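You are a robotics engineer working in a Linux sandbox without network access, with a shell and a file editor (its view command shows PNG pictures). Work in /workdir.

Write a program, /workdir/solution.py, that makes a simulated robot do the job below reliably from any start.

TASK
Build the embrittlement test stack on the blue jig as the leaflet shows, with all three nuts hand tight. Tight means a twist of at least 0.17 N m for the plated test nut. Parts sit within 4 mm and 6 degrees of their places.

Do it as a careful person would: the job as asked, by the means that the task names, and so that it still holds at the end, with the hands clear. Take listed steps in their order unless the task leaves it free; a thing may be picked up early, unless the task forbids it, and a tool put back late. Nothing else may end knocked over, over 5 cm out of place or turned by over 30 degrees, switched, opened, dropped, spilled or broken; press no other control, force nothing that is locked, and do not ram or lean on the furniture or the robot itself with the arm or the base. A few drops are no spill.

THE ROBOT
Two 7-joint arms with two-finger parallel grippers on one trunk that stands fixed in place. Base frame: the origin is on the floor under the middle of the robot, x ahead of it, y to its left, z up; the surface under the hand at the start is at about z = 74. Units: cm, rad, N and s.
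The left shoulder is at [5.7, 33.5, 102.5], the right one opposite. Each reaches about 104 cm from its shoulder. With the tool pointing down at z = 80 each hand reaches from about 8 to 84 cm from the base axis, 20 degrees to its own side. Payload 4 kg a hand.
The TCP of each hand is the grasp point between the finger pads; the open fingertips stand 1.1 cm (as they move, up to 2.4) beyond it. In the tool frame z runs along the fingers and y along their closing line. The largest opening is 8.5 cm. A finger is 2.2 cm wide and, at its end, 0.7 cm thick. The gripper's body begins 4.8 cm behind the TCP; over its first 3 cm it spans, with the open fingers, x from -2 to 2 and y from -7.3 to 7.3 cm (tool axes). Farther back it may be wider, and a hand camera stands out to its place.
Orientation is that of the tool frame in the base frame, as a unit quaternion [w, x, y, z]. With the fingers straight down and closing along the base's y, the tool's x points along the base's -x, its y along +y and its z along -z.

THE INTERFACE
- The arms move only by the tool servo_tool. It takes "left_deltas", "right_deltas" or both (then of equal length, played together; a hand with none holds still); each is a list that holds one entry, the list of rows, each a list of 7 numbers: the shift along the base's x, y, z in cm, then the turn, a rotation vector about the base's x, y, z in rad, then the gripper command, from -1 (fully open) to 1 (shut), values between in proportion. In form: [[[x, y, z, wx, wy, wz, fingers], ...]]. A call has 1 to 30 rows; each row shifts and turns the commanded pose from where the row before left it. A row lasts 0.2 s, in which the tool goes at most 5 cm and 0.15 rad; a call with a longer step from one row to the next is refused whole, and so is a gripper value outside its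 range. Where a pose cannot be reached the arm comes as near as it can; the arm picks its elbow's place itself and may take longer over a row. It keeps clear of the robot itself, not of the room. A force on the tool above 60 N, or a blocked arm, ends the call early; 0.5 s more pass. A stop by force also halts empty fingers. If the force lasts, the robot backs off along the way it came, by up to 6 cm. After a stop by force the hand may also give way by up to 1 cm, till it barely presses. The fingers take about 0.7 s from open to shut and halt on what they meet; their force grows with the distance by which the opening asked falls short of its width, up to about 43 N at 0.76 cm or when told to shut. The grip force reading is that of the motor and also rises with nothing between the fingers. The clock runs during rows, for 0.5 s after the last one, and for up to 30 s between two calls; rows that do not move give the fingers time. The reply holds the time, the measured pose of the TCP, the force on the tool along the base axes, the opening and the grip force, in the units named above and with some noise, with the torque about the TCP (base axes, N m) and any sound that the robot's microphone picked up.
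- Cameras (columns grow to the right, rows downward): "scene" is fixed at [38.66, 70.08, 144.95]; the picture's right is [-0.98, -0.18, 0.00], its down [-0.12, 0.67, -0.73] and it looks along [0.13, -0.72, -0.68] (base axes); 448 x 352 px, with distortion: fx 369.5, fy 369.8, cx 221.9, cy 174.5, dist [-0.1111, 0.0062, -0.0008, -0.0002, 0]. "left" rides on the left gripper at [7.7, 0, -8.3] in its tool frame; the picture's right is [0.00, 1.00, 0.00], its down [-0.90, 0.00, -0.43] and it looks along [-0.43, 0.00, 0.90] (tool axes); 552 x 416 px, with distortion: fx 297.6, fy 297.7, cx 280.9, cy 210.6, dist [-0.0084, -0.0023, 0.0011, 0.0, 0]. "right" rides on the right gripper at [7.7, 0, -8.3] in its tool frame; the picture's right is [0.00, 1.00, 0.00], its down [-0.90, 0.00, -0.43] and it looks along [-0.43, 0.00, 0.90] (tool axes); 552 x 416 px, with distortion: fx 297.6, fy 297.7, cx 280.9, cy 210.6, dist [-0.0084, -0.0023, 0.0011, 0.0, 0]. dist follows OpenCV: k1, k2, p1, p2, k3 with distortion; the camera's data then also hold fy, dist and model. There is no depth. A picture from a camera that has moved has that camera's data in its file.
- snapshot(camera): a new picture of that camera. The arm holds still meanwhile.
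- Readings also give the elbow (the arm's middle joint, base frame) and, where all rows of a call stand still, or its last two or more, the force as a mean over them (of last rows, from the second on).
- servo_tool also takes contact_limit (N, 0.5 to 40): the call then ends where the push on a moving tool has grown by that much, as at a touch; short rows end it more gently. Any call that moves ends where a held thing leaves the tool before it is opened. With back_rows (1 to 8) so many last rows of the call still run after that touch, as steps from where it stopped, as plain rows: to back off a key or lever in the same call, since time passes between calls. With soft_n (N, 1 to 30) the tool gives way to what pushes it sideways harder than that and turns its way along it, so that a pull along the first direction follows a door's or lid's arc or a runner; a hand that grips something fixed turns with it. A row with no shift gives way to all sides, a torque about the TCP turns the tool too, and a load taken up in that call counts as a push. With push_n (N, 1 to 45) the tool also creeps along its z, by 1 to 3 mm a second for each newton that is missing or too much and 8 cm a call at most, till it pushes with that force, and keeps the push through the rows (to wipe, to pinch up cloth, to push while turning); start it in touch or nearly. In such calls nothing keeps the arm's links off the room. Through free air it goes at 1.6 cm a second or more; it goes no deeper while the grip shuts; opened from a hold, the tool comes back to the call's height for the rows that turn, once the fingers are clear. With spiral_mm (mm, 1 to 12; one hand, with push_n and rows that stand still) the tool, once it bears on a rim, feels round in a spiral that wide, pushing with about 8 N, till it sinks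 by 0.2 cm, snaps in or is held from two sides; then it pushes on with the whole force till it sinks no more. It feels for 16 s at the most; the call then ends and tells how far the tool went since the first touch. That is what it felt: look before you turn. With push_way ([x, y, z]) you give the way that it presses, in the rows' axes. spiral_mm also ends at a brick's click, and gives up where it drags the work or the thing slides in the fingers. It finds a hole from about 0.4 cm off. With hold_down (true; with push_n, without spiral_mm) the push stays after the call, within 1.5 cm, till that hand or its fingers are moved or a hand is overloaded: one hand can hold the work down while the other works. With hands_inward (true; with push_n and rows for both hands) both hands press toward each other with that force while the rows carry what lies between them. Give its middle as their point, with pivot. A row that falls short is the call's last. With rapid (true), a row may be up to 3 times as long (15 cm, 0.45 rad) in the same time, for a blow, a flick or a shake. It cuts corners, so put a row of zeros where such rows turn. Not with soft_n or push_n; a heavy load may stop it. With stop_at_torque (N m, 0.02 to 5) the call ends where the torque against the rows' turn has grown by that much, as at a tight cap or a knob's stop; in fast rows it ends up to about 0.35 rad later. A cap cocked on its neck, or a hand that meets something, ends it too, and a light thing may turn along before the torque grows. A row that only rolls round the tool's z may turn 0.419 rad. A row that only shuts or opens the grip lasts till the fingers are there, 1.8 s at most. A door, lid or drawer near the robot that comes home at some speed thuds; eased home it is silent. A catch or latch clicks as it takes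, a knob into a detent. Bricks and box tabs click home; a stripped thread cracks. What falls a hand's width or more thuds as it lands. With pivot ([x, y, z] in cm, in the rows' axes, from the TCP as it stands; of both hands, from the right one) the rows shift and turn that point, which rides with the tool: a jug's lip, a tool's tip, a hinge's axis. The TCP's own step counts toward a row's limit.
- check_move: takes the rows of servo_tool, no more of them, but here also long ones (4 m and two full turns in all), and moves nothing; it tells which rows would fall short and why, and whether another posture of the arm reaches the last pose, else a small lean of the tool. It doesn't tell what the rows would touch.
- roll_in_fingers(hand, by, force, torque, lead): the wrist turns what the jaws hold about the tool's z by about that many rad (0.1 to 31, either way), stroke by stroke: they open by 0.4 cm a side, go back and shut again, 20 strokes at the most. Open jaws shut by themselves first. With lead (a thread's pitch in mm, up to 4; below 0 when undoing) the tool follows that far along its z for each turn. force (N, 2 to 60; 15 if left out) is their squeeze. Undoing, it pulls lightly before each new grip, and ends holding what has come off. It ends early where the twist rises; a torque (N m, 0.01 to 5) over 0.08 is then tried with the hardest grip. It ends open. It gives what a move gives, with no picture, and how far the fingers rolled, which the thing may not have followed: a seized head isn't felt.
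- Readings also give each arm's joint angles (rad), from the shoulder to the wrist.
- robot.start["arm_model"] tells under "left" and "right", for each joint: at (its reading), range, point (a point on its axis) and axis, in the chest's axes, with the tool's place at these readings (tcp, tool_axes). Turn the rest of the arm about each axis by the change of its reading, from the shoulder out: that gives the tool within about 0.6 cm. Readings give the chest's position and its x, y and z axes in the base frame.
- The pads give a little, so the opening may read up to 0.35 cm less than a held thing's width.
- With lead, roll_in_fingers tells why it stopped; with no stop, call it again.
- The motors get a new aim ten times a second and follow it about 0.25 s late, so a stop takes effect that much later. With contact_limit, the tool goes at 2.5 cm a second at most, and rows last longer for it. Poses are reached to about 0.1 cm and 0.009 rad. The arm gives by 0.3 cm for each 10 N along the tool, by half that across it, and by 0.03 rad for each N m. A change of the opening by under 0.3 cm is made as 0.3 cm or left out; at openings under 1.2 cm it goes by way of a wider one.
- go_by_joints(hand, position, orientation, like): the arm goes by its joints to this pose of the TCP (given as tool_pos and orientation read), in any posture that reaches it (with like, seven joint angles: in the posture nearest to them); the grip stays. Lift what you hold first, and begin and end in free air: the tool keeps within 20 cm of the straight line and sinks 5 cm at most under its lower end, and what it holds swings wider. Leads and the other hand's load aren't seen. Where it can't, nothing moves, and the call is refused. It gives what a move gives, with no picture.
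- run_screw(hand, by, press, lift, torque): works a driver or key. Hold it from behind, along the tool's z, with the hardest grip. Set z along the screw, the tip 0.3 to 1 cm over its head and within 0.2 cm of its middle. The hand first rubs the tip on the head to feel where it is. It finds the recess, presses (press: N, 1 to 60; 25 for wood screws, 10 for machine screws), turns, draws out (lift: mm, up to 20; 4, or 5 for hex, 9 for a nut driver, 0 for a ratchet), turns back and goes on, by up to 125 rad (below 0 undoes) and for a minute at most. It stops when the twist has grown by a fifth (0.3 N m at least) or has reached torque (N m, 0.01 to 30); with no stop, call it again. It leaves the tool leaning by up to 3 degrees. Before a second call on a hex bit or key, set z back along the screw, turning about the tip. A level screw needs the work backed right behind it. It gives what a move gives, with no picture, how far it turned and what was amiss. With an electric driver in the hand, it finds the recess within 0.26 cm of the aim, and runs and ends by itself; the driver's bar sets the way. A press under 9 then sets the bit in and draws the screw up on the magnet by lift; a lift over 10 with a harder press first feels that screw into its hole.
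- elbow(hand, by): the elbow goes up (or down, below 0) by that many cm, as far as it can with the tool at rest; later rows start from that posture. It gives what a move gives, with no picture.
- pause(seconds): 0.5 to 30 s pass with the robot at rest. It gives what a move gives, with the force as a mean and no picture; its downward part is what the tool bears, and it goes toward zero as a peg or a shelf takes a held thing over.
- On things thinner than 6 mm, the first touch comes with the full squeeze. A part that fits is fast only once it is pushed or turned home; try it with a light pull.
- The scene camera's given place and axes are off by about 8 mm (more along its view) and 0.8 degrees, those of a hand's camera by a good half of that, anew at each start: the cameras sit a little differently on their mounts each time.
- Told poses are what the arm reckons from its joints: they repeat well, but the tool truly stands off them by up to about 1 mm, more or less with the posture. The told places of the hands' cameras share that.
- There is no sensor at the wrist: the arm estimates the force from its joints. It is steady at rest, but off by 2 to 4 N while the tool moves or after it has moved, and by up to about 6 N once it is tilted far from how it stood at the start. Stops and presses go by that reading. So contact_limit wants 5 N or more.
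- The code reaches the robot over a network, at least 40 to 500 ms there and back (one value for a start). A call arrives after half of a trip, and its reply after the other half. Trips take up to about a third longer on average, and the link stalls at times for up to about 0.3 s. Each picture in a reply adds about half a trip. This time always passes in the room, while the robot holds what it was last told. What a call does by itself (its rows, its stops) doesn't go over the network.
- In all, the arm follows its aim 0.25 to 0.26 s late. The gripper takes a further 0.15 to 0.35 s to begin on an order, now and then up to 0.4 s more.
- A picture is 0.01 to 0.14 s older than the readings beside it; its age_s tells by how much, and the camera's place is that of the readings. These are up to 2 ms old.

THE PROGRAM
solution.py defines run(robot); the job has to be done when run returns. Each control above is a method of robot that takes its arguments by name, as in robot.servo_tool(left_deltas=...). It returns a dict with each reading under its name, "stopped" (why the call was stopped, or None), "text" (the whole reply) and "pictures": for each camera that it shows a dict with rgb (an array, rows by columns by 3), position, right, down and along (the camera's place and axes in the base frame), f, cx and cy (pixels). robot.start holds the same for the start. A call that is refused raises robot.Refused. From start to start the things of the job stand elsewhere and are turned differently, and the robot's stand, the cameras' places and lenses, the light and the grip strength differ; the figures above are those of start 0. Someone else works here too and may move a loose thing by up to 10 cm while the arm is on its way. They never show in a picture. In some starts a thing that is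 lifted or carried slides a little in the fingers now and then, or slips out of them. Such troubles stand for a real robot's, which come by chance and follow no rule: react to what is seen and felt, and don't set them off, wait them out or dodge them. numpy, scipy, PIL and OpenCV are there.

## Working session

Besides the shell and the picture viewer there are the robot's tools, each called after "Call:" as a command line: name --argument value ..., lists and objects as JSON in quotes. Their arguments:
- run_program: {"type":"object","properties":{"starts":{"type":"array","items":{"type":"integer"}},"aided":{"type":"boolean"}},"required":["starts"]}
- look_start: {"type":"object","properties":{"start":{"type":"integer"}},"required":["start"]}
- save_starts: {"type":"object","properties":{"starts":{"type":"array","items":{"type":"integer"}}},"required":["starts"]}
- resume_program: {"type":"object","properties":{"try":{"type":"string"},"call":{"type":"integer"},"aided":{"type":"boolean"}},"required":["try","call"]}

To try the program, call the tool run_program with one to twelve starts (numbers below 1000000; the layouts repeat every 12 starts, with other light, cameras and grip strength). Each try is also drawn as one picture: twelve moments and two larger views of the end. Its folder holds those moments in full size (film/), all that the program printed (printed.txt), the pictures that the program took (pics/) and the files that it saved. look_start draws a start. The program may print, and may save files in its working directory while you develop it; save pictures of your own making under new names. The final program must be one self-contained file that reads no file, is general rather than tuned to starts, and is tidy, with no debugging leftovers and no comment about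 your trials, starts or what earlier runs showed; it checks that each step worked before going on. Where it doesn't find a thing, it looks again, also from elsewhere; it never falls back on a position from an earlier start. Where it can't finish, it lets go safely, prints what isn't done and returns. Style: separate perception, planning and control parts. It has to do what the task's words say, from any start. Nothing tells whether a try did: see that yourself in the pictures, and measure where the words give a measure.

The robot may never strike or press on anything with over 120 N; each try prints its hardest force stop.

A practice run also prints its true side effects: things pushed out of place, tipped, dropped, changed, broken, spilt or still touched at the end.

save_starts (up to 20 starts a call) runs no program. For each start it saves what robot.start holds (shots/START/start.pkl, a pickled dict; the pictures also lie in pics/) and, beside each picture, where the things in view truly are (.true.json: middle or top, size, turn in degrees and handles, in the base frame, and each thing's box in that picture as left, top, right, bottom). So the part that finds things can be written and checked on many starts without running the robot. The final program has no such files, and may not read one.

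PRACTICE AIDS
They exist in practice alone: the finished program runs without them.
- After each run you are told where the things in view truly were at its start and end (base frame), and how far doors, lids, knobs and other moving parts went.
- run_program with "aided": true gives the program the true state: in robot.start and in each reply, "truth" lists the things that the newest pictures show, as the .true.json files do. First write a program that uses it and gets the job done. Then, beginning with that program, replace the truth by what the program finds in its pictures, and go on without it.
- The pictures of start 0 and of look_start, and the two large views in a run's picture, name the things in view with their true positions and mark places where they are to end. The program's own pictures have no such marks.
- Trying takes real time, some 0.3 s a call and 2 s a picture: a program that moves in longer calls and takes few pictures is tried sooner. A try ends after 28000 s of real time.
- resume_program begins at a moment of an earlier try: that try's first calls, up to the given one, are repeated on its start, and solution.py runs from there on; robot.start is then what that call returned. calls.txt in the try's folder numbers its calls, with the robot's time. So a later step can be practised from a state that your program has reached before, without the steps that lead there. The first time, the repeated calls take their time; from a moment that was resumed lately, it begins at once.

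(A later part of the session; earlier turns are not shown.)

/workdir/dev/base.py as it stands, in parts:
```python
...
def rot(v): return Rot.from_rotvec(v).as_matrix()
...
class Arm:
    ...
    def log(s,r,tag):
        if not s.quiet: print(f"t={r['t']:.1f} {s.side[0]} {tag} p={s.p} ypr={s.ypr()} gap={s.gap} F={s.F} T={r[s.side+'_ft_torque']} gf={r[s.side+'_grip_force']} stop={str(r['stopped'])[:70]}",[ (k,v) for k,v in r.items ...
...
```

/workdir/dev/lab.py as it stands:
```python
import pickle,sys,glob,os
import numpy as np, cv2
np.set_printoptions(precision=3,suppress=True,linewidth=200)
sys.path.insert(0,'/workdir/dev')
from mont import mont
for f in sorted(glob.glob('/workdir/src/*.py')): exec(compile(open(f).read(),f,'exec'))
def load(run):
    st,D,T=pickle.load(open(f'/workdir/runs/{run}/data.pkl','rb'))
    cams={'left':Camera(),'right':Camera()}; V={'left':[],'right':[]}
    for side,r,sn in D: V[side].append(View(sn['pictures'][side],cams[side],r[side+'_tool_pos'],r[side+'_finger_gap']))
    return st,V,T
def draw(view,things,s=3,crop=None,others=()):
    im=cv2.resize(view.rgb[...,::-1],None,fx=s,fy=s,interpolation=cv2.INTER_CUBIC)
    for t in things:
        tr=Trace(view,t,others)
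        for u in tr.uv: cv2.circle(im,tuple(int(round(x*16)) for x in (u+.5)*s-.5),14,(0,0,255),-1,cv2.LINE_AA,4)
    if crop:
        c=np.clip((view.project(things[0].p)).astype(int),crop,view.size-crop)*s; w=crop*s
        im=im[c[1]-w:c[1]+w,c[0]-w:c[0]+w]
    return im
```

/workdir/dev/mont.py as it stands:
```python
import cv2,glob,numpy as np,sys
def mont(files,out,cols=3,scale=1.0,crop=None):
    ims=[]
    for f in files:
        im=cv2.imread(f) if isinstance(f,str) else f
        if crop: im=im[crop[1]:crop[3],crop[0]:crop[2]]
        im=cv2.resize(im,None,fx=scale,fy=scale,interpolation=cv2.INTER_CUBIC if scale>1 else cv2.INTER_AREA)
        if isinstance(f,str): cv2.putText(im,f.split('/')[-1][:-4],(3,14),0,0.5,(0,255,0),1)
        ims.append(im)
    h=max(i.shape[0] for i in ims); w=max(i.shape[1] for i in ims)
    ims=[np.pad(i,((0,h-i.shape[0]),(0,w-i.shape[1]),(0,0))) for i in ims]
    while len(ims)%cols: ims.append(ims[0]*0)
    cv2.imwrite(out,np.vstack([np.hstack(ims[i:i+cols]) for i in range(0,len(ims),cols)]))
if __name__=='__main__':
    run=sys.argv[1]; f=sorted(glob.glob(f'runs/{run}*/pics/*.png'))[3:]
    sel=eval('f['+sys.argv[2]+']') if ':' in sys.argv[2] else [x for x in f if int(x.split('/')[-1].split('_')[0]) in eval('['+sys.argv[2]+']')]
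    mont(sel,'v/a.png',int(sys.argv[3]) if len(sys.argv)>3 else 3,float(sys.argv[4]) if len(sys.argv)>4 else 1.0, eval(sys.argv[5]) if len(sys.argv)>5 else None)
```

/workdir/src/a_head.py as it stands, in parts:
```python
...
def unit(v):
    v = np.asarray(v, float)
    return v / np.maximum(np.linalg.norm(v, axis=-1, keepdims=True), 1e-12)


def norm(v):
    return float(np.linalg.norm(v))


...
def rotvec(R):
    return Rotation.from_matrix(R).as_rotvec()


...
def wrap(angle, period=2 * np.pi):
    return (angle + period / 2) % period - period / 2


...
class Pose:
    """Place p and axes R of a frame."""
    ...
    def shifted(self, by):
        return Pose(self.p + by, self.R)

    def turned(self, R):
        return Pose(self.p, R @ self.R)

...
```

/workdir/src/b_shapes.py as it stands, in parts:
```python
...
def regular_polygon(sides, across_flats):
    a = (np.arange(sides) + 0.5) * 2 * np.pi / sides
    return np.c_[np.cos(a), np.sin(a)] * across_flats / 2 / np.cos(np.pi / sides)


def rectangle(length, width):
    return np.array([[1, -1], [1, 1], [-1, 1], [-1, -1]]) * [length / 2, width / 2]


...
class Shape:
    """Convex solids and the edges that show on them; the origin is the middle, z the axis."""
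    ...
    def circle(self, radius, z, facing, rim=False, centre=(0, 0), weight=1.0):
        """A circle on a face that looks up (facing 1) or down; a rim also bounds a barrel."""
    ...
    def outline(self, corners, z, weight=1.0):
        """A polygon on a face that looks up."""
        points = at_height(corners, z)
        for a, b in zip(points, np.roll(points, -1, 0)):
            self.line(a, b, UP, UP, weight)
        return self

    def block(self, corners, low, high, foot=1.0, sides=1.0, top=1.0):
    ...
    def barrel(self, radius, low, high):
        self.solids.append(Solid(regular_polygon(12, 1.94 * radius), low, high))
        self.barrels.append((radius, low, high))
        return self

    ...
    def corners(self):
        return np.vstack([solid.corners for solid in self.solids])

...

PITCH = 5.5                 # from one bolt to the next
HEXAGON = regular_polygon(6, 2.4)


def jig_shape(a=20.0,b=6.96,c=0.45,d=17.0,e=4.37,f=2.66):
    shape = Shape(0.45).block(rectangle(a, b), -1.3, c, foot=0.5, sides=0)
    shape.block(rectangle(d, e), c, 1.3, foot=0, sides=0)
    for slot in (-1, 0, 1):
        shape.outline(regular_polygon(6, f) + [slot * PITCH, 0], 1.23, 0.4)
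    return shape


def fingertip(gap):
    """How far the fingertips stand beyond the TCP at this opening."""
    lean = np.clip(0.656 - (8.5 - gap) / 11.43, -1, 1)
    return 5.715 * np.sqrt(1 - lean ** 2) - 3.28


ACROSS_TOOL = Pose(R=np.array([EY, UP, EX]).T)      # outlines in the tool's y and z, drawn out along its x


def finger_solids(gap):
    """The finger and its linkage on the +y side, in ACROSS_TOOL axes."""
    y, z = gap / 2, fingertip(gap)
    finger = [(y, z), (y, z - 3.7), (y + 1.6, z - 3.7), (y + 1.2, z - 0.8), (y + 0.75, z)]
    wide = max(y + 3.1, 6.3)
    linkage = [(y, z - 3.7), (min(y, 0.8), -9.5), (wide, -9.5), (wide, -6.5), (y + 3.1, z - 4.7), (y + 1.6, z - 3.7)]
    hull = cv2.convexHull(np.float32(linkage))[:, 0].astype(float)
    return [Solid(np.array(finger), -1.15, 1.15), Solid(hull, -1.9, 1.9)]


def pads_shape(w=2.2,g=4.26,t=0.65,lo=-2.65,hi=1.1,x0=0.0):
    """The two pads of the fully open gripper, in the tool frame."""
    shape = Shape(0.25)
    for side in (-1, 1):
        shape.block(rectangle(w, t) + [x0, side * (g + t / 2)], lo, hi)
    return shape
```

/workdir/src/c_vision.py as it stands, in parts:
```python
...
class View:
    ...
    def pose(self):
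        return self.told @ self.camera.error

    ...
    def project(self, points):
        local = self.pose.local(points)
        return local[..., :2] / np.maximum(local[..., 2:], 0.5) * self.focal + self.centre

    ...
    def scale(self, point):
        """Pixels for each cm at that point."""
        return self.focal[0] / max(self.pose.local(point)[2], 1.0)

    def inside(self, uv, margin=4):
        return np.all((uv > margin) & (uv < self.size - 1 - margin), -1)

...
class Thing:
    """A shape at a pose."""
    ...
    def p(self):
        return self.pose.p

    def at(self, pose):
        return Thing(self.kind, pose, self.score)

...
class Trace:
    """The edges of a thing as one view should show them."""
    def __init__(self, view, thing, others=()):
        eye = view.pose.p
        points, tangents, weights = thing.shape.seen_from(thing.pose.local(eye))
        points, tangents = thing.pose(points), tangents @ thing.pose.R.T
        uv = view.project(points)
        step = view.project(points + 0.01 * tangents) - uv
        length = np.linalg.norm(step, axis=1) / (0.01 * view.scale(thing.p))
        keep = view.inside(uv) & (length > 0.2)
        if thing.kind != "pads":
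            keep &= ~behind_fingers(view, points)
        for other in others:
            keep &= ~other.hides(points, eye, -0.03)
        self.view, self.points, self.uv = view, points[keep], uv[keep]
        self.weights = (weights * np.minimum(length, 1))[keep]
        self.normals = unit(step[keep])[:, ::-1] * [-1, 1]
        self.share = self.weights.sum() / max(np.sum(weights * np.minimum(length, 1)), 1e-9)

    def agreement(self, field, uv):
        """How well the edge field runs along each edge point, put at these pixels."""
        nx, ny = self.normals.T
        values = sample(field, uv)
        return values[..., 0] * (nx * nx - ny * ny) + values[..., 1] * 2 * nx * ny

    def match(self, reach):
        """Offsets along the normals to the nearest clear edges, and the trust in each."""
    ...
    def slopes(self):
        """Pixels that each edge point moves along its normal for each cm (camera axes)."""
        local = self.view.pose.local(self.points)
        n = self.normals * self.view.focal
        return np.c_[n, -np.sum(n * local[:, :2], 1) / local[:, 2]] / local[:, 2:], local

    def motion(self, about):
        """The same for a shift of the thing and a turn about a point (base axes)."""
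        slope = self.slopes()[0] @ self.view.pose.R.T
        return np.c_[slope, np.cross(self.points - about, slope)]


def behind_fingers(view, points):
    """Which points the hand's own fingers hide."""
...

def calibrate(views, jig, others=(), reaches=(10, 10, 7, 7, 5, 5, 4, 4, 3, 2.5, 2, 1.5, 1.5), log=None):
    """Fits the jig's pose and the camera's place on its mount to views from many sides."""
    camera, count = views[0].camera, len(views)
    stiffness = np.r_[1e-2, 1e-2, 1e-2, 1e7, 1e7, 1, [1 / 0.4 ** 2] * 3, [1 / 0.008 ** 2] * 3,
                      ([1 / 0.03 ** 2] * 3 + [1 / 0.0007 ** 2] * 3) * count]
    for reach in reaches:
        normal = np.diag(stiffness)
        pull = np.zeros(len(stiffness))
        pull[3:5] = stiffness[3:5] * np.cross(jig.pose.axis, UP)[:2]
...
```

View /workdir/v/a.png

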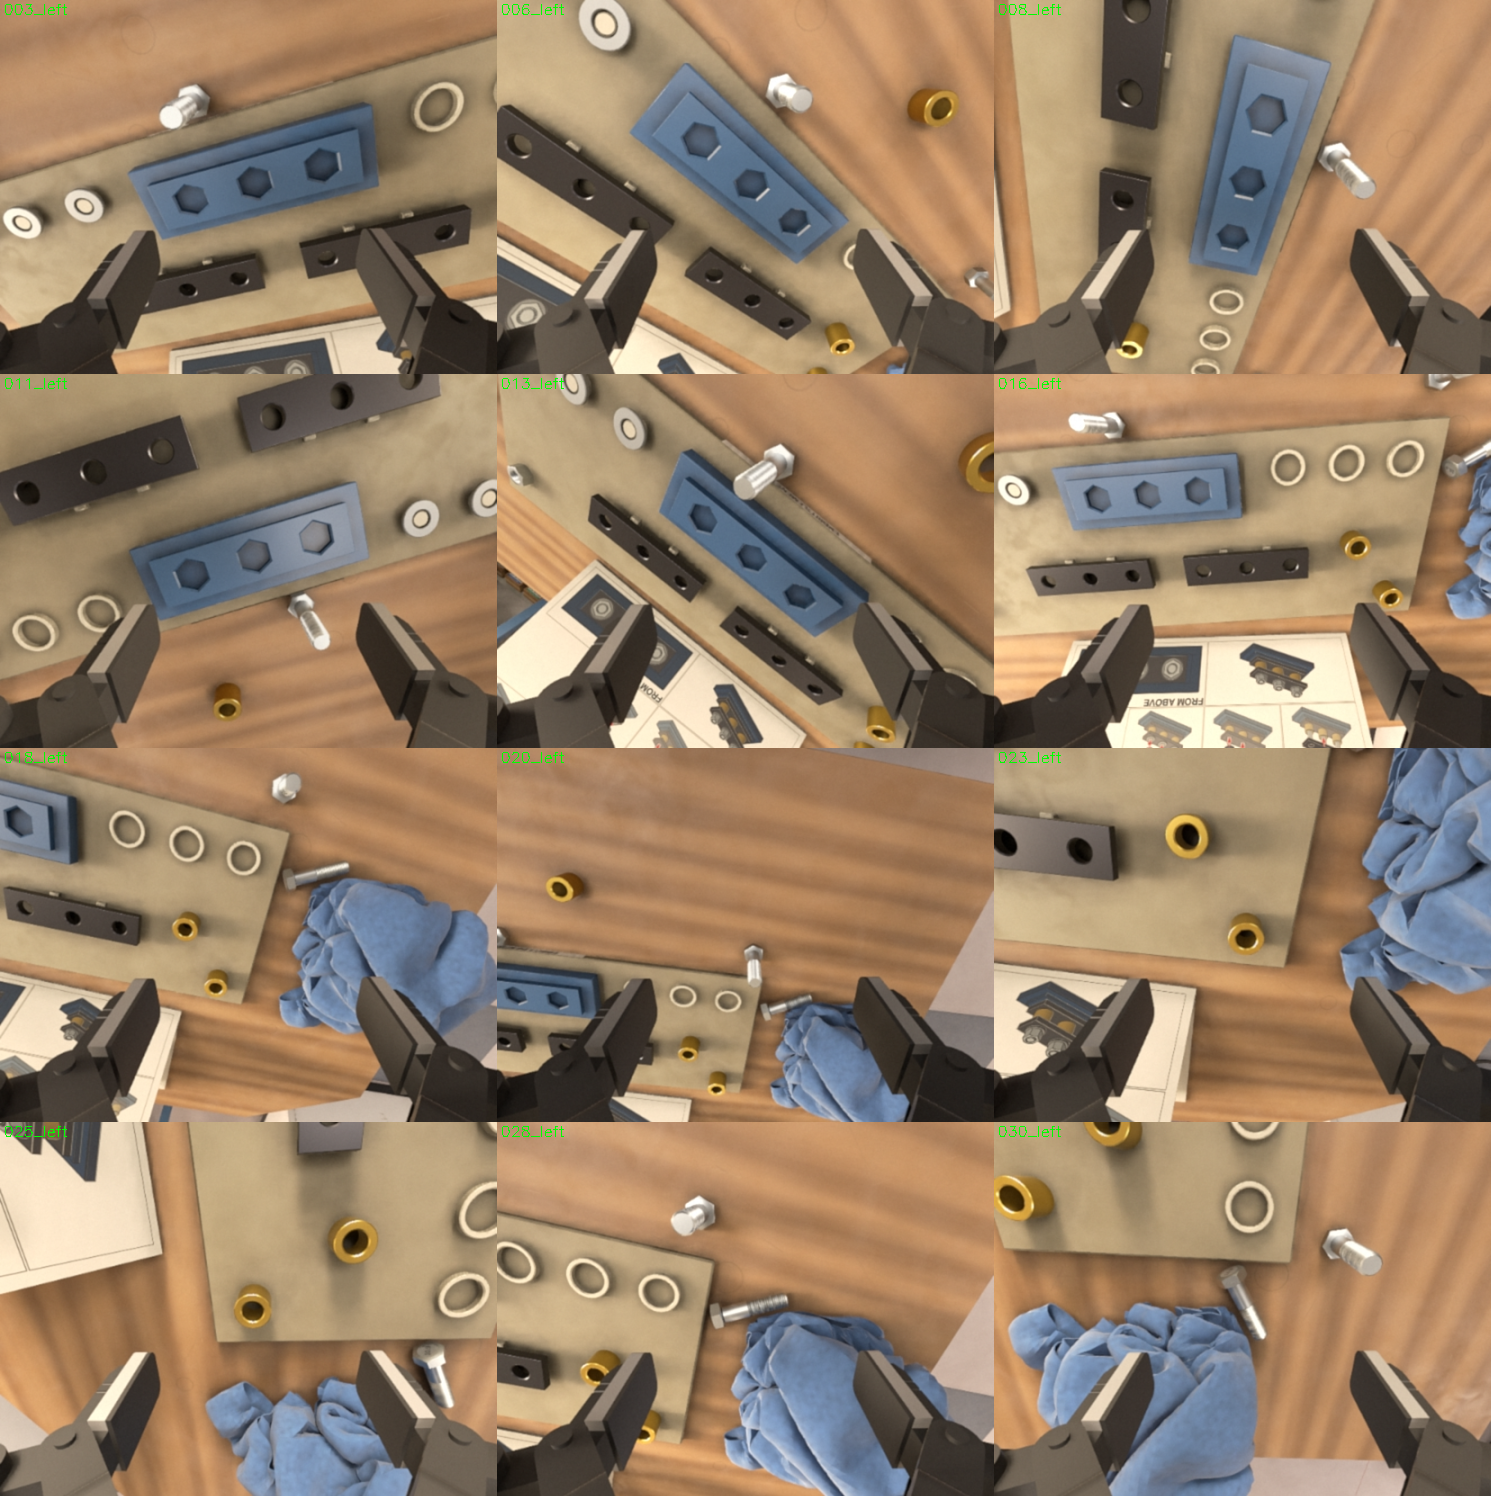

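View /workdir/start0/pics/000_scene.png

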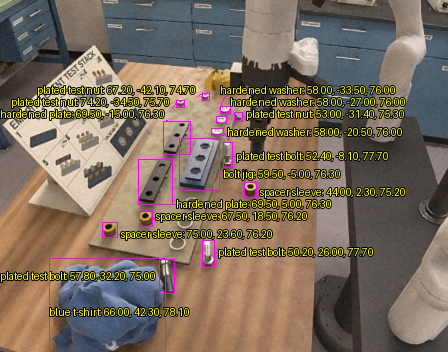

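```bash
cd /workdir && python3 - <<'E'
import re
s=open('src/b_shapes.py').read()
i=s.index('PITCH = 5.5')
s=s[:i]+'''PITCH = 5.5                 # from one bolt to the next
SLOTS = (-1, 0, 1)
HEXAGON = regular_polygon(6, 2.4)


def jig_shape():
    shape = Shape(0.45).block(rectangle(20, 6.96), -1.3, 0.45, foot=0.5, sides=0)
    shape.block(rectangle(17, 4.37), 0.45, 1.3, foot=0, sides=0)
    for slot in SLOTS:
        shape.outline(regular_polygon(6, 2.66) + [slot * PITCH, 0], 1.23, 0.4)
    return shape


def plate_shape():
    shape = Shape(0.35).block(rectangle(15.6, 4), -0.5, 0.5, foot=0.6, sides=0.5, top=0.6)
    for slot in SLOTS:
        for facing in (-1, 1):
            shape.circle(0.92, 0.5 * facing, facing, centre=(slot * PITCH, 0))
    return shape


def bolt_shape():
    shape = Shape(0.2).block(HEXAGON, -3.75, -2.75, foot=0.6, sides=0.5).barrel(0.8, -2.75, 3.65)
    return shape.circle(0.74, 3.72, 1, rim=True).circle(0.8, -2.75, 1, weight=0.4)


def nut_shape():
    shape = Shape(0.18).block(HEXAGON, -0.72, 0.72, foot=0.8, sides=0.4, top=0.8)
    return shape.circle(0.8, 0.75, 1).circle(0.8, -0.75, -1)


def tube_shape(outer, inner, height):
    shape = Shape(0.2).barrel(outer, -height / 2, height / 2)
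    for facing in (-1, 1):
        shape.circle(outer, facing * height / 2, facing, rim=True).circle(inner, facing * height / 2, facing)
    return shape


SHAPES = {
    "jig": jig_shape(), "plate": plate_shape(), "bolt": bolt_shape(), "nut": nut_shape(),
    "sleeve": tube_shape(1.4, 0.875, 2.5), "washer": tube_shape(1.55, 0.875, 0.4),
    "ring": tube_shape(2.1, 1.55, 1.1),
    "board": Shape(1.0).block(rectangle(66, 25), -0.5, 0.5, foot=0.3, sides=0),
}


'''+s[s.index('def fingertip'):s.index('def pads_shape')]
open('src/b_shapes.py','w').write(s)
s=open('src/c_vision.py').read()
i=s.index('def calibrate')
s=s[:i]+'''def calibrate(views, jig, others=()):
    """Fits the jig's pose and the camera's place on its mount to views from many sides."""
    camera = views[0].camera
    stiffness = np.r_[1e-2, 1e-2, 1e-2, 1e7, 1e7, 1, [1 / 0.4 ** 2] * 3, [1 / 0.008 ** 2] * 3,
                      ([1 / 0.03 ** 2] * 3 + [1 / 0.0007 ** 2] * 3) * len(views)]
    for reach in (10, 10, 7, 7, 5, 5, 4, 4, 3, 2.5, 2, 1.5, 1.5):
        normal = np.diag(stiffness)
        pull = np.zeros(len(stiffness))
        pull[3:5] = stiffness[3:5] * np.cross(jig.pose.axis, UP)[:2]
        pull[6:12] = -stiffness[6:12] * np.r_[camera.error.p, rotvec(camera.error.R)]
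        for i, view in enumerate(views):
            trace = Trace(view, jig, others)
            offsets, trust = trace.match(reach)
            slope, local = trace.slopes()
            rows = np.zeros((len(offsets), len(stiffness)))
            rows[:, :6] = trace.motion(jig.p)
            rows[:, 6:12] = rows[:, 12 + 6 * i:18 + 6 * i] = -np.c_[slope, np.cross(local, slope)]
            normal += rows.T @ (rows * trust[:, None])
            pull += rows.T @ (offsets * trust)
        step = np.linalg.solve(normal, pull)
        jig = jig.at(jig.pose.turned(rot(step[3:6])).shifted(step[:3]))
        camera.error = camera.error @ Pose(step[6:9], rot(step[9:12]))
    return jig


'''
s=s.replace('''        keep = view.inside(uv) & (length > 0.2)
        if thing.kind != "pads":
            keep &= ~behind_fingers(view, points)
''','''        keep = view.inside(uv) & (length > 0.2) & ~behind_fingers(view, points)
''')
open('src/c_vision.py','w').write(s)
E
cat >> dev/lab.py <<'E'
KIND={'plated test bolt':'bolt','spacer sleeve':'sleeve','plated test nut':'nut','hardened washer':'washer','hardened plate':'plate','bolt jig':'jig'}
def true_things(T):
    out=[]
    for t in T:
        if t['name'] in KIND:
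            th=Thing(KIND[t['name']],Pose(t['centre'],rot(UP*t['yaw']*DEG))); th.tilt=t['tilt']; th.yawdeg=t['yaw']; out.append(th)
    return out
def calibrated(run):
    st,V,T=load(run); TT=true_things(T); J=[t for t in TT if t.kind=='jig'][0]; jj={}
    for side in V: jj[side]=calibrate(V[side][:5],J,[t for t in TT if t.kind=='bolt' and t.tilt<10])
    return st,V,TT,jj
RUNS=['010_start%d'%i for i in (0,3,5,7,9,10)]
E
cat > dev/t3.py <<'E'
exec(open('/workdir/dev/lab.py').read())
ims=[]
for run in RUNS[:4]:
    st,V,TT,jj=calibrated(run)
    for kind in ('bolt','sleeve','nut','washer'):
        t=[t for t in TT if t.kind==kind and t.tilt==0][0]
        vs=sorted([v for s in V for v in V[s] if v.inside(v.project(t.p),30) and not behind_fingers(v,t.p[None])[0]],key=lambda v:np.linalg.norm(v.project(t.p)-v.centre)/200+norm(v.pose.p-t.p)/5)
        ims.append(draw(vs[0],[t],5,36))
mont(ims,'v/a.png',4)
st=pickle.load(open('shots/0/start.pkl','rb'))
print([j['range'] for j in st['arm_model']['left']['joints']] if 'joints' in st['arm_model']['left'] else st['arm_model']['left'])
E
python3 dev/t3.py
```

```text
{'at': [-0.57299, 0.49218, -1.42995, 1.56416, 0.48764, 1.5118, 2.26963], 'range': [[-3.05433, 3.05433], [-2.19911, 2.19911], [-3.05433, 3.05433], [0.03491, 2.53073], [-3.05433, 3.05433], [-2.04204, 2.04204], [-3.05433, 3.05433]], 'point': [[6.0, 33.0, -12.84], [5.71, 33.45, 0.0], [13.72, 39.38, 18.54], [21.65, 44.39, 37.38], [34.64, 28.1, 36.42], [41.44, 20.01, 35.78], [41.41, 20.01, 19.03]], 'axis': [[0.0, 0.0, -1.0], [-0.5421, 0.8403, 0.0], [0.397, 0.2561, 0.8813], [0.6572, 0.591, -0.4678], [0.6433, -0.7633, -0.0605], [0.7646, 0.6445, -0.0002], [-0.0011, 0.001, -1.0]], 'slides': [False, False, False, False, False, False, False], 'tcp': [41.39, 20.03, 4.83], 'tool_axes':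 [[-1.0, -0.0015, 0.0011], [-0.0015, 1.0, 0.001], [-0.0011, 0.001, -1.0]]}
```

View /workdir/v/a.png

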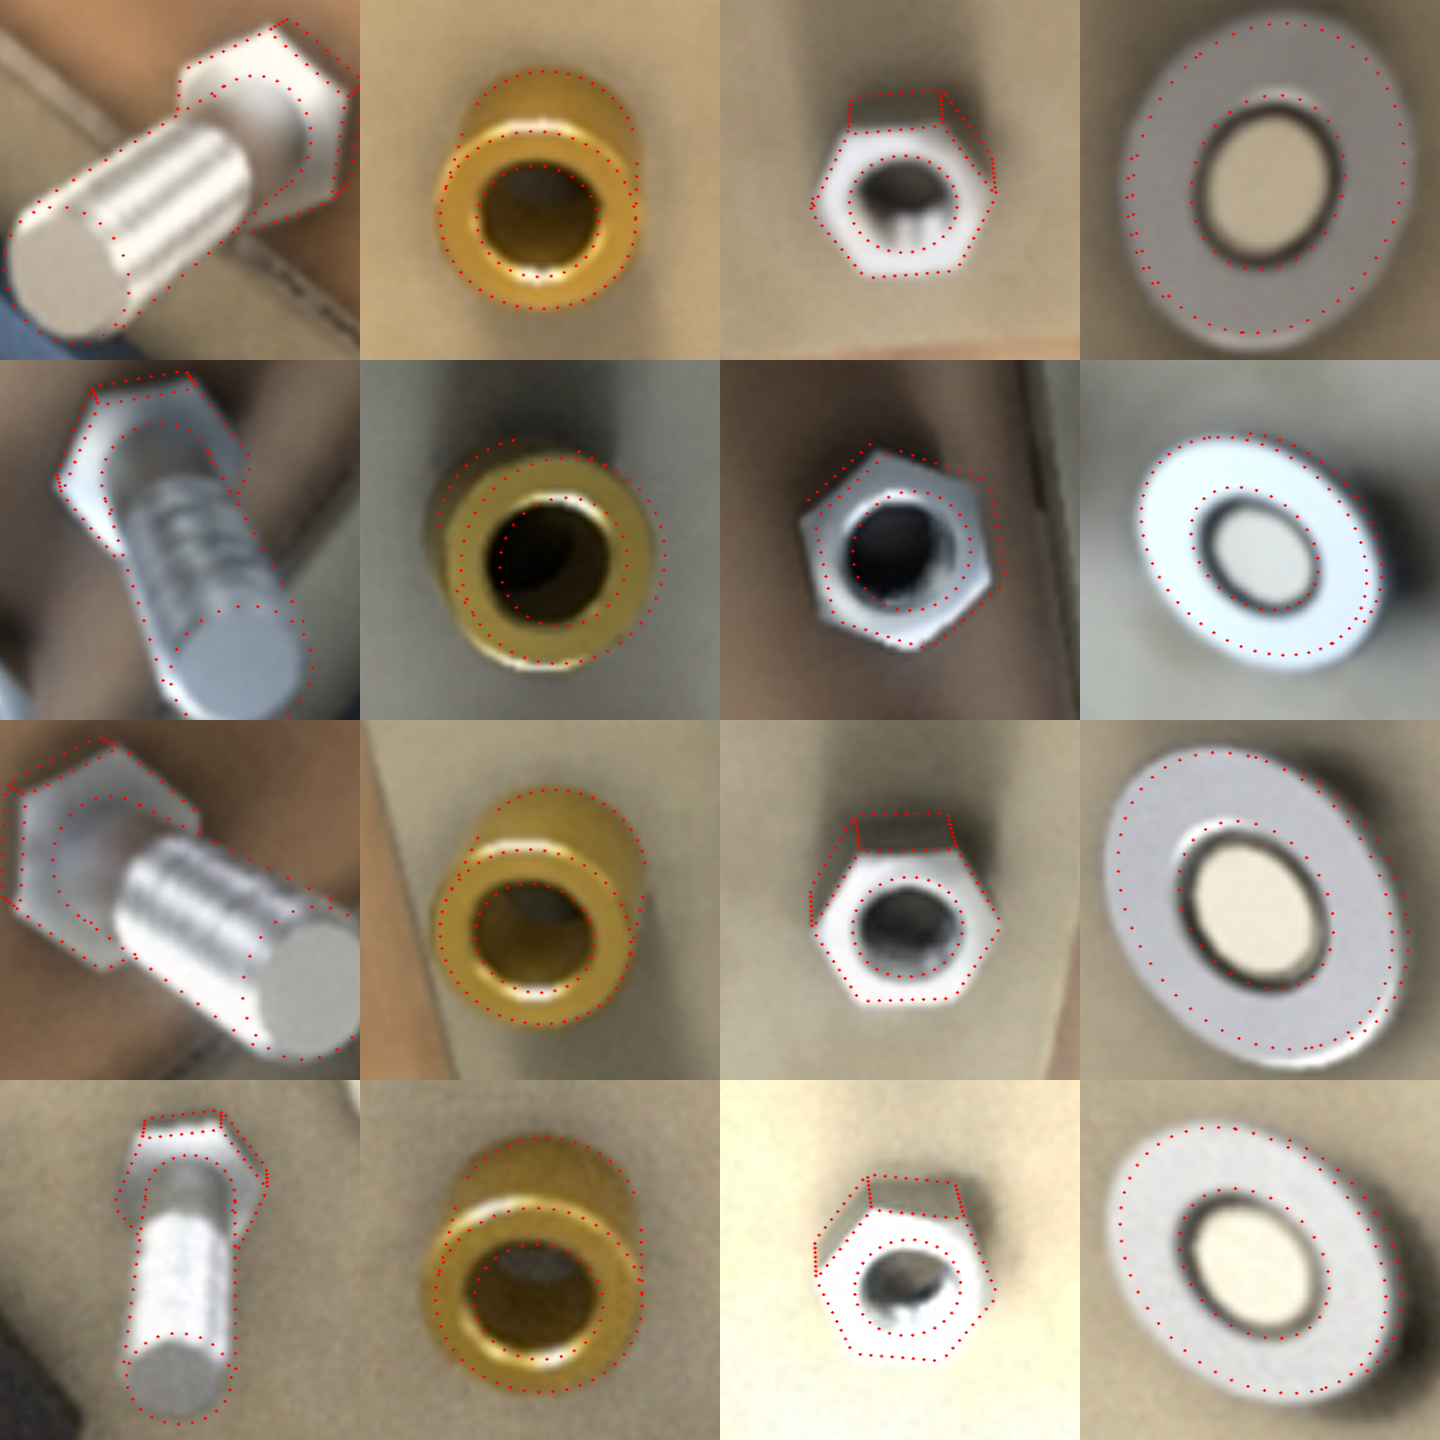

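```bash
cd /workdir && cat >> src/c_vision.py <<'E'
def firmness(shift, turn, axes=np.eye(3)):
    """A prior for fit: how far a thing is likely to be shifted along and turned about the axes."""
    frame = np.kron(np.eye(2), axes)
    return frame @ np.diag(1 / np.r_[shift, turn] ** 2) @ frame.T


def fit(thing, views, prior, others=(), anchor=None, reaches=(0.35, 0.3, 0.2, 0.15, 0.12, 0.1)):
    """Moves a thing onto its edges in the views; the prior holds it to the anchor pose."""
    anchor = anchor or thing.pose
    for reach in reaches:
        normal = prior.copy()
        pull = -prior @ np.r_[thing.p - anchor.p, rotvec(thing.pose.R @ anchor.R.T)]
        for view in views:
            trace = Trace(view, thing, others)
            if len(trace.uv):
                offsets, trust = trace.match(max(round(2 * reach * view.scale(thing.p)) / 2, 1.5))
                rows = trace.motion(thing.p)
                normal += rows.T @ (rows * trust[:, None])
                pull += rows.T @ (offsets * trust)
        step = np.linalg.solve(normal, pull)
        thing = thing.at(thing.pose.turned(rot(step[3:])).shifted(step[:3]))
    return thing


E
cat > dev/t4.py <<'E'
exec(open('/workdir/dev/lab.py').read())
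from collections import defaultdict
acc=defaultdict(list); err=defaultdict(list)
for run in RUNS:
    st,V,TT,jj=calibrated(run)
    print(run,[ (s,jj[s].p-[t for t in TT if t.kind=='jig'][0].p) for s in jj])
    for t in TT:
        if t.tilt or t.kind=='jig': continue
        for side in V:
            vs=[v for v in V[side] if v.inside(v.project(t.p),40) and not behind_fingers(v,t.p[None])[0] and norm(v.pose.p-t.p)<30]
            if len(vs)<2: continue
            f=fit(t,vs,firmness([1,1,.3],[.002,.002,.3]),[o for o in TT if o is not t and not o.tilt])
            err[t.kind].append(np.r_[f.p-t.p,wrap(f.pose.yaw-t.pose.yaw)/DEG])
            for v in vs:
                tr=Trace(v,f)
                if not len(tr.uv): continue
                off,w=tr.match(2.5); loc=f.pose.local(tr.points)
                if t.kind=='plate':
                    c=np.clip(np.round(loc[:,0]/5.5),-1,1)*5.5; rel=loc[:,:2]-np.c_[c,0*c]; r=np.linalg.norm(rel,axis=1); hole=r<1.2
                    out=np.where(hole[:,None],unit(rel),np.where(np.abs(loc[:,:1])>7.79,np.sign(loc[:,:2])*[1,0],np.sign(loc[:,:2])*[0,1])); r=np.where(hole,.9,np.where(np.abs(loc[:,0])>7.79,7.8,2))
                else: r=np.linalg.norm(loc[:,:2],axis=1); out=unit(loc[:,:2]); r=np.where((r>1.15)&(t.kind in('nut','bolt')),1.2,r)
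                sl=np.sum(tr.motion(f.p)[:,:3]*(np.c_[out,0*r]@f.pose.R.T),1)
                for i in range(len(r)):
                    z=round(loc[i,2],2)
                    if abs(abs(z)-f.shape.corners[:,2].max())>.08 and z!=-2.75: z=0
                    if abs(sl[i])>5: acc[t.kind,round(r[i],2),z].append((off[i]/sl[i],w[i]/max(tr.weights[i],1e-6),tr.agreement(v.edge_field,tr.uv)[i]))
for k in sorted(acc):
    a=np.array(acc[k])
    if len(a)>60: print(k,len(a),'dr %.3f med %.3f sd %.3f trust %.2f agree %.2f'%(np.average(a[:,0],weights=a[:,1]),np.median(a[:,0]),a[:,0].std(),a[:,1].mean(),a[:,2].mean()))
for k in err: e=np.array(err[k]); print(k,len(e),e.mean(0),e.std(0),np.abs(e).max(0))
E
time python3 dev/t4.py
```

```text
010_start0 [('left', array([-0.006,  0.023, -0.117])), ('right', array([ 0.014, -0.   , -0.1  ]))]
010_start3 [('left', array([-0.001, -0.121, -0.385])), ('right', array([ 0.018,  0.005, -0.134]))]
010_start5 [('left', array([ 0.03 , -0.07 , -0.037])), ('right', array([ 0.01 , -0.061,  0.047]))]
010_start7 [('left', array([ 0.02 , -0.071, -0.085])), ('right', array([ 0.073, -0.06 , -0.154]))]
010_start9 [('left', array([ 0.013, -0.025, -0.093])), ('right', array([0.013, 0.002, 0.014]))]
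010_start10 [('left', array([ 0.011,  0.009, -0.057])), ('right', array([ 0.01 ,  0.045, -0.095]))]
('bolt', np.float64(0.74), np.float64(3.72)) 2301 dr -0.001 med -0.020 sd 0.107 trust 0.42 agree 0.40
('bolt', np.float64(0.8), np.float64(-2.75)) 1467 dr -0.028 med -0.064 sd 0.110 trust 0.36 agree 0.36
('bolt', np.float64(0.8), 0) 2780 dr -0.011 med -0.015 sd 0.084 trust 0.56 agree 0.63
('bolt', np.float64(1.2), np.float64(-3.62)) 195 dr 0.003 med 0.023 sd 0.229 trust 0.17 agree 0.05
('bolt', np.float64(1.2), np.float64(-2.75)) 3287 dr 0.020 med 0.023 sd 0.065 trust 0.71 agree 0.71
('bolt', np.float64(1.2), 0) 2073 dr -0.013 med -0.034 sd 0.179 trust 0.30 agree 0.24
('nut', np.float64(0.8), np.float64(0.75)) 2277 dr -0.014 med -0.030 sd 0.086 trust 0.54 agree 0.59
('nut', np.float64(1.2), np.float64(-0.72)) 1233 dr 0.003 med -0.022 sd 0.126 trust 0.39 agree 0.37
('nut', np.float64(1.2), 0) 1388 dr 0.014 med 0.032 sd 0.174 trust 0.37 agree 0.21
('nut', np.float64(1.2), np.float64(0.72)) 3889 dr 0.008 med 0.010 sd 0.061 trust 0.73 agree 0.78
('plate', np.float64(0.9), np.float64(0.5)) 2231 dr -0.007 med -0.005 sd 0.079 trust 0.50 agree 0.55
('plate', np.float64(2.0), np.float64(-0.5)) 1068 dr -0.037 med -0.058 sd 0.066 trust 0.48 agree 0.62
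('plate', np.float64(2.0), np.float64(0.5)) 3813 dr -0.003 med -0.005 sd 0.050 trust 0.70 agree 0.79
('plate', np.float64(7.8), np.float64(-0.5)) 165 dr -0.033 med -0.055 sd 0.069 trust 0.45 agree 0.56
('plate', np.float64(7.8), 0) 138 dr -0.030 med -0.039 sd 0.111 trust 0.54 agree 0.50
('plate', np.float64(7.8), np.float64(0.5)) 757 dr -0.013 med -0.022 sd 0.069 trust 0.56 agree 0.66
('sleeve', np.float64(0.87), np.float64(1.25)) 1260 dr -0.011 med -0.013 sd 0.058 trust 0.68 agree 0.77
('sleeve', np.float64(0.88), np.float64(1.25)) 1303 dr -0.008 med -0.010 sd 0.059 trust 0.68 agree 0.76
('sleeve', np.float64(1.4), np.float64(-1.25)) 1449 dr 0.012 med 0.016 sd 0.055 trust 0.68 agree 0.78
('sleeve', np.float64(1.4), 0) 1081 dr 0.025 med 0.044 sd 0.067 trust 0.52 agree 0.60
('sleeve', np.float64(1.4), np.float64(1.25)) 4177 dr 0.041 med 0.067 sd 0.068 trust 0.47 agree 0.63
('washer', np.float64(0.87), np.float64(0.2)) 891 dr -0.012 med -0.020 sd 0.068 trust 0.64 agree 0.68
('washer', np.float64(0.88), np.float64(0.2)) 824 dr -0.010 med -0.015 sd 0.067 trust 0.65 agree 0.69
('washer', np.float64(1.55), np.float64(-0.2)) 1185 dr -0.018 med -0.026 sd 0.073 trust 0.61 agree 0.79
('washer', np.float64(1.55), 0) 126 dr 0.051 med 0.076 sd 0.064 trust 0.40 agree 0.47
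('washer', np.float64(1.55), np.float64(0.2)) 3095 dr 0.051 med 0.081 sd 0.087 trust 0.41 agree 0.54
plate 15 [-0.005 -0.012 -0.1   -0.049] [0.073 0.075 0.105 0.234] [0.212 0.15  0.408 0.454]
bolt 19 [ 0.007 -0.035 -0.131  0.07 ] [0.052 0.047 0.093 0.585] [0.14  0.134 0.387 1.561]
sleeve 20 [-0.014 -0.028 -0.075 -0.015] [0.043 0.042 0.121 0.029] [0.141 0.085 0.345 0.094]
washer 21 [-0.015 -0.     0.049 -0.001] [0.072 0.045 0.08  0.016] [0.243 0.11  0.169 0.049]
nut 17 [-0.011 -0.032 -0.013 -0.081] [0.027 0.035 0.121 0.464] [0.089 0.122 0.312 0.967]
real	0m13.116s
user	0m12.774s
sys	0m0.707s
```

```bash
cd /workdir && python3 - <<'E'
s=open('src/c_vision.py').read()
s=s.replace('''def calibrate(views, jig, others=()):
    """Fits the jig's pose and the camera's place on its mount to views from many sides."""
    camera = views[0].camera
    stiffness = np.r_[1e-2, 1e-2, 1e-2, 1e7,''','''def calibrate(views, jig, others=(), height_known=False):
    """Fits the jig's pose and the camera's place on its mount to views from many sides."""
    camera = views[0].camera
    stiffness = np.r_[1e-2, 1e-2, 1e8 if height_known else 1, 1e7,''')
open('src/c_vision.py','w').write(s)
s=open('src/b_shapes.py').read()
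s=s.replace('tube_shape(1.4, 0.875, 2.5)','tube_shape(1.46, 0.86, 2.5)').replace('tube_shape(1.55, 0.875, 0.4)','tube_shape(1.64, 0.86, 0.4)')
open('src/b_shapes.py','w').write(s)
s=open('dev/lab.py').read()
s=s.replace("t.tilt<10])","t.tilt<10],True)")
open('dev/lab.py','w').write(s)
E
python3 dev/t4.py | sed 's/np.float64//g'
```

```text
010_start0 [('left', array([-0.014,  0.029, -0.   ])), ('right', array([ 0.008, -0.003, -0.   ]))]
010_start3 [('left', array([-0.083, -0.029, -0.   ])), ('right', array([ 0.015, -0.001, -0.   ]))]
010_start5 [('left', array([ 0.027, -0.068, -0.   ])), ('right', array([ 0.011, -0.057,  0.   ]))]
010_start7 [('left', array([ 0.015, -0.067, -0.   ])), ('right', array([ 0.06 , -0.074, -0.   ]))]
010_start9 [('left', array([ 0.009, -0.022, -0.   ])), ('right', array([ 0.013,  0.003, -0.   ]))]
010_start10 [('left', array([ 0.007,  0.012, -0.   ])), ('right', array([ 0.005,  0.036, -0.   ]))]
('bolt', (0.74), (3.72)) 2278 dr 0.001 med -0.017 sd 0.108 trust 0.41 agree 0.40
('bolt', (0.8), (-2.75)) 1454 dr -0.030 med -0.064 sd 0.109 trust 0.36 agree 0.36
('bolt', (0.8), 0) 2777 dr -0.011 med -0.015 sd 0.082 trust 0.57 agree 0.63
('bolt', (1.2), (-3.62)) 196 dr 0.005 med 0.032 sd 0.227 trust 0.18 agree 0.05
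('bolt', (1.2), (-2.75)) 3255 dr 0.018 med 0.021 sd 0.063 trust 0.72 agree 0.71
('bolt', (1.2), 0) 2078 dr -0.014 med -0.035 sd 0.178 trust 0.30 agree 0.24
('nut', (0.8), (0.75)) 2269 dr -0.015 med -0.030 sd 0.084 trust 0.55 agree 0.60
('nut', (1.2), (-0.72)) 1223 dr 0.002 med -0.022 sd 0.125 trust 0.40 agree 0.38
('nut', (1.2), 0) 1384 dr 0.013 med 0.034 sd 0.173 trust 0.37 agree 0.21
('nut', (1.2), (0.72)) 3885 dr 0.006 med 0.007 sd 0.058 trust 0.74 agree 0.79
('plate', (0.9), (0.5)) 2218 dr -0.010 med -0.012 sd 0.077 trust 0.50 agree 0.56
('plate', (2.0), (-0.5)) 1065 dr -0.039 med -0.065 sd 0.068 trust 0.45 agree 0.61
('plate', (2.0), (0.5)) 3810 dr -0.003 med -0.005 sd 0.052 trust 0.70 agree 0.79
('plate', (7.8), (-0.5)) 165 dr -0.030 med -0.074 sd 0.080 trust 0.41 agree 0.51
('plate', (7.8), 0) 138 dr -0.034 med -0.054 sd 0.115 trust 0.51 agree 0.48
('plate', (7.8), (0.5)) 753 dr -0.005 med -0.009 sd 0.069 trust 0.56 agree 0.66
('sleeve', (0.86), (1.25)) 2474 dr -0.002 med -0.000 sd 0.051 trust 0.74 agree 0.81
('sleeve', (1.46), (-1.25)) 1436 dr -0.035 med -0.046 sd 0.058 trust 0.58 agree 0.76
('sleeve', (1.46), 0) 1032 dr -0.005 med -0.009 sd 0.062 trust 0.62 agree 0.66
('sleeve', (1.46), (1.25)) 4205 dr 0.020 med 0.030 sd 0.049 trust 0.67 agree 0.76
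('washer', (0.86), (0.2)) 1714 dr 0.015 med 0.019 sd 0.054 trust 0.77 agree 0.75
('washer', (1.64), (-0.2)) 1251 dr -0.065 med -0.143 sd 0.094 trust 0.28 agree 0.48
('washer', (1.64), 0) 126 dr 0.012 med 0.017 sd 0.047 trust 0.72 agree 0.76
('washer', (1.64), (0.2)) 3278 dr 0.020 med 0.023 sd 0.046 trust 0.74 agree 0.84
plate 15 [-0.011 -0.022  0.006 -0.034] [0.067 0.073 0.068 0.243] [0.168 0.176 0.165 0.48 ]
bolt 19 [ 0.002 -0.03  -0.001  0.01 ] [0.05  0.042 0.081 0.573] [0.129 0.116 0.287 1.593]
sleeve 20 [ 0.011 -0.03   0.003 -0.032] [0.04  0.05  0.038 0.087] [0.101 0.101 0.077 0.284]
washer 21 [ 0.004 -0.028  0.012  0.003] [0.074 0.041 0.061 0.023] [0.214 0.086 0.211 0.064]
nut 17 [-0.019 -0.024  0.085 -0.068] [0.039 0.039 0.06  0.428] [0.122 0.119 0.275 0.966]
```

```bash
cd /workdir && python3 - <<'E'
s=open('src/b_shapes.py').read()
s=s.replace('''        shape.circle(outer, facing * height / 2, facing, rim=True).circle(inner, facing * height / 2, facing)
''','''        shape.circle(outer, facing * (height / 2 - 0.03), facing, rim=height > 1)
        shape.circle(inner, facing * height / 2, facing)
''').replace('tube_shape(1.46, 0.86, 2.5)','tube_shape(1.47, 0.86, 2.5)').replace('tube_shape(1.64, 0.86, 0.4)','tube_shape(1.66, 0.87, 0.4)').replace('block(HEXAGON, -0.72, 0.72,','block(HEXAGON, -0.75, 0.75,').replace('shape.circle(0.8, 0.75, 1).circle(0.8, -0.75, -1)','shape.circle(0.78, 0.75, 1).circle(0.78, -0.75, -1)').replace('.circle(0.8, -2.75, 1, weight=0.4)','.circle(0.78, -2.75, 1, weight=0.4)')
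open('src/b_shapes.py','w').write(s)
E
cat > dev/t5.py <<'E'
exec(open('/workdir/dev/lab.py').read())
ims=[]
for run in RUNS:
    st,V,T=load(run)
    for side in V:
        v=V[side][6]
        ims.append(v.rgb[...,::-1].copy())
        J=np.array([t for t in T if t['name']=='bolt jig'][0]['centre'])
        cl=[t for t in T if ('shirt' if side=='left' else 'duster') in t['name']]
        def col(p,vv):
            u=vv.project(np.array(p,float)).astype(int); c=np.median(vv.rgb[max(u[1]-5,0):u[1]+5,max(u[0]-5,0):u[0]+5].reshape(-1,3),0)+4
            return '%3d %5.2f %5.2f'%(c[1],np.log(c[0]/c[1]),np.log(c[2]/c[1]))
        sg=1 if side=='left' else -1
        c=np.median(v.rgb[390:410,20:60].reshape(-1,3),0)+4
        print(run[4:],side[0],'table',col(J+[-13,sg*22,-2.3],V[side][7]),'| board',col(J+[4,sg*20,-1.3],v),'| jig',col(J+[0,2.7,1.3],V[side][0]),'| cloth',col(cl[0]['centre'],v) if cl else '','| finger %3d %5.2f %5.2f'%(c[1],np.log(c[0]/c[1]),np.log(c[2]/c[1])))
mont(ims,'v/a.png',3,0.85)
E
python3 dev/t5.py
```

```text
start0 l table 132  0.30 -0.35 | board 170  0.13 -0.26 | jig 103 -0.22  0.18 | cloth 152 -0.15  0.17 | finger  51  0.13 -0.17
start0 r table 104  0.29 -0.33 | board 135  0.13 -0.21 | jig 106 -0.24  0.25 | cloth 182  0.20 -1.01 | finger  40  0.10 -0.05
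start3 l table 138  0.15 -0.14 | board 171  0.01 -0.06 | jig 105 -0.42  0.38 | cloth 125  0.11 -0.16 | finger  28 -0.04  0.07
start3 r table 137  0.16 -0.21 | board 157 -0.01 -0.09 | jig 107 -0.44  0.39 | cloth 158  0.20 -1.04 | finger  28  0.00  0.00
start5 l table 135  0.23 -0.28 | board 172  0.06 -0.18 | jig 105 -0.28  0.25 | cloth 148 -0.13  0.06 | finger  88  0.02 -0.05
start5 r table 118  0.24 -0.28 | board 150  0.07 -0.17 | jig  95 -0.29  0.27 | cloth 171  0.22 -1.03 | finger  39  0.05  0.00
start7 l table 168  0.22 -0.27 | board 163  0.08 -0.17 | jig 110 -0.31  0.29 | cloth 110 -0.25  0.31 | finger  51  0.09 -0.04
start7 r table 213  0.20 -0.29 | board 216  0.07 -0.18 | jig 157 -0.31  0.27 | cloth 258  0.00 -0.65 | finger  60  0.03 -0.03
start9 l table 126  0.26 -0.28 | board 144  0.11 -0.17 | jig  98 -0.31  0.29 | cloth 149 -0.23  0.28 | finger  29  0.10 -0.11
start9 r table 128  0.27 -0.28 | board 140  0.10 -0.15 | jig  97 -0.33  0.32 | cloth 149  0.25 -1.03 | finger  20  0.14  0.00
start10 l table 203  0.20 -0.24 | board 234  0.06 -0.15 | jig 152 -0.27  0.28 | cloth 194 -0.25  0.27 | finger  40  0.10 -0.05
start10 r table 127  0.28 -0.27 | board 170  0.12 -0.17 | jig 105 -0.24  0.28 | cloth 197  0.22 -0.97 | finger  47  0.10  0.02
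```

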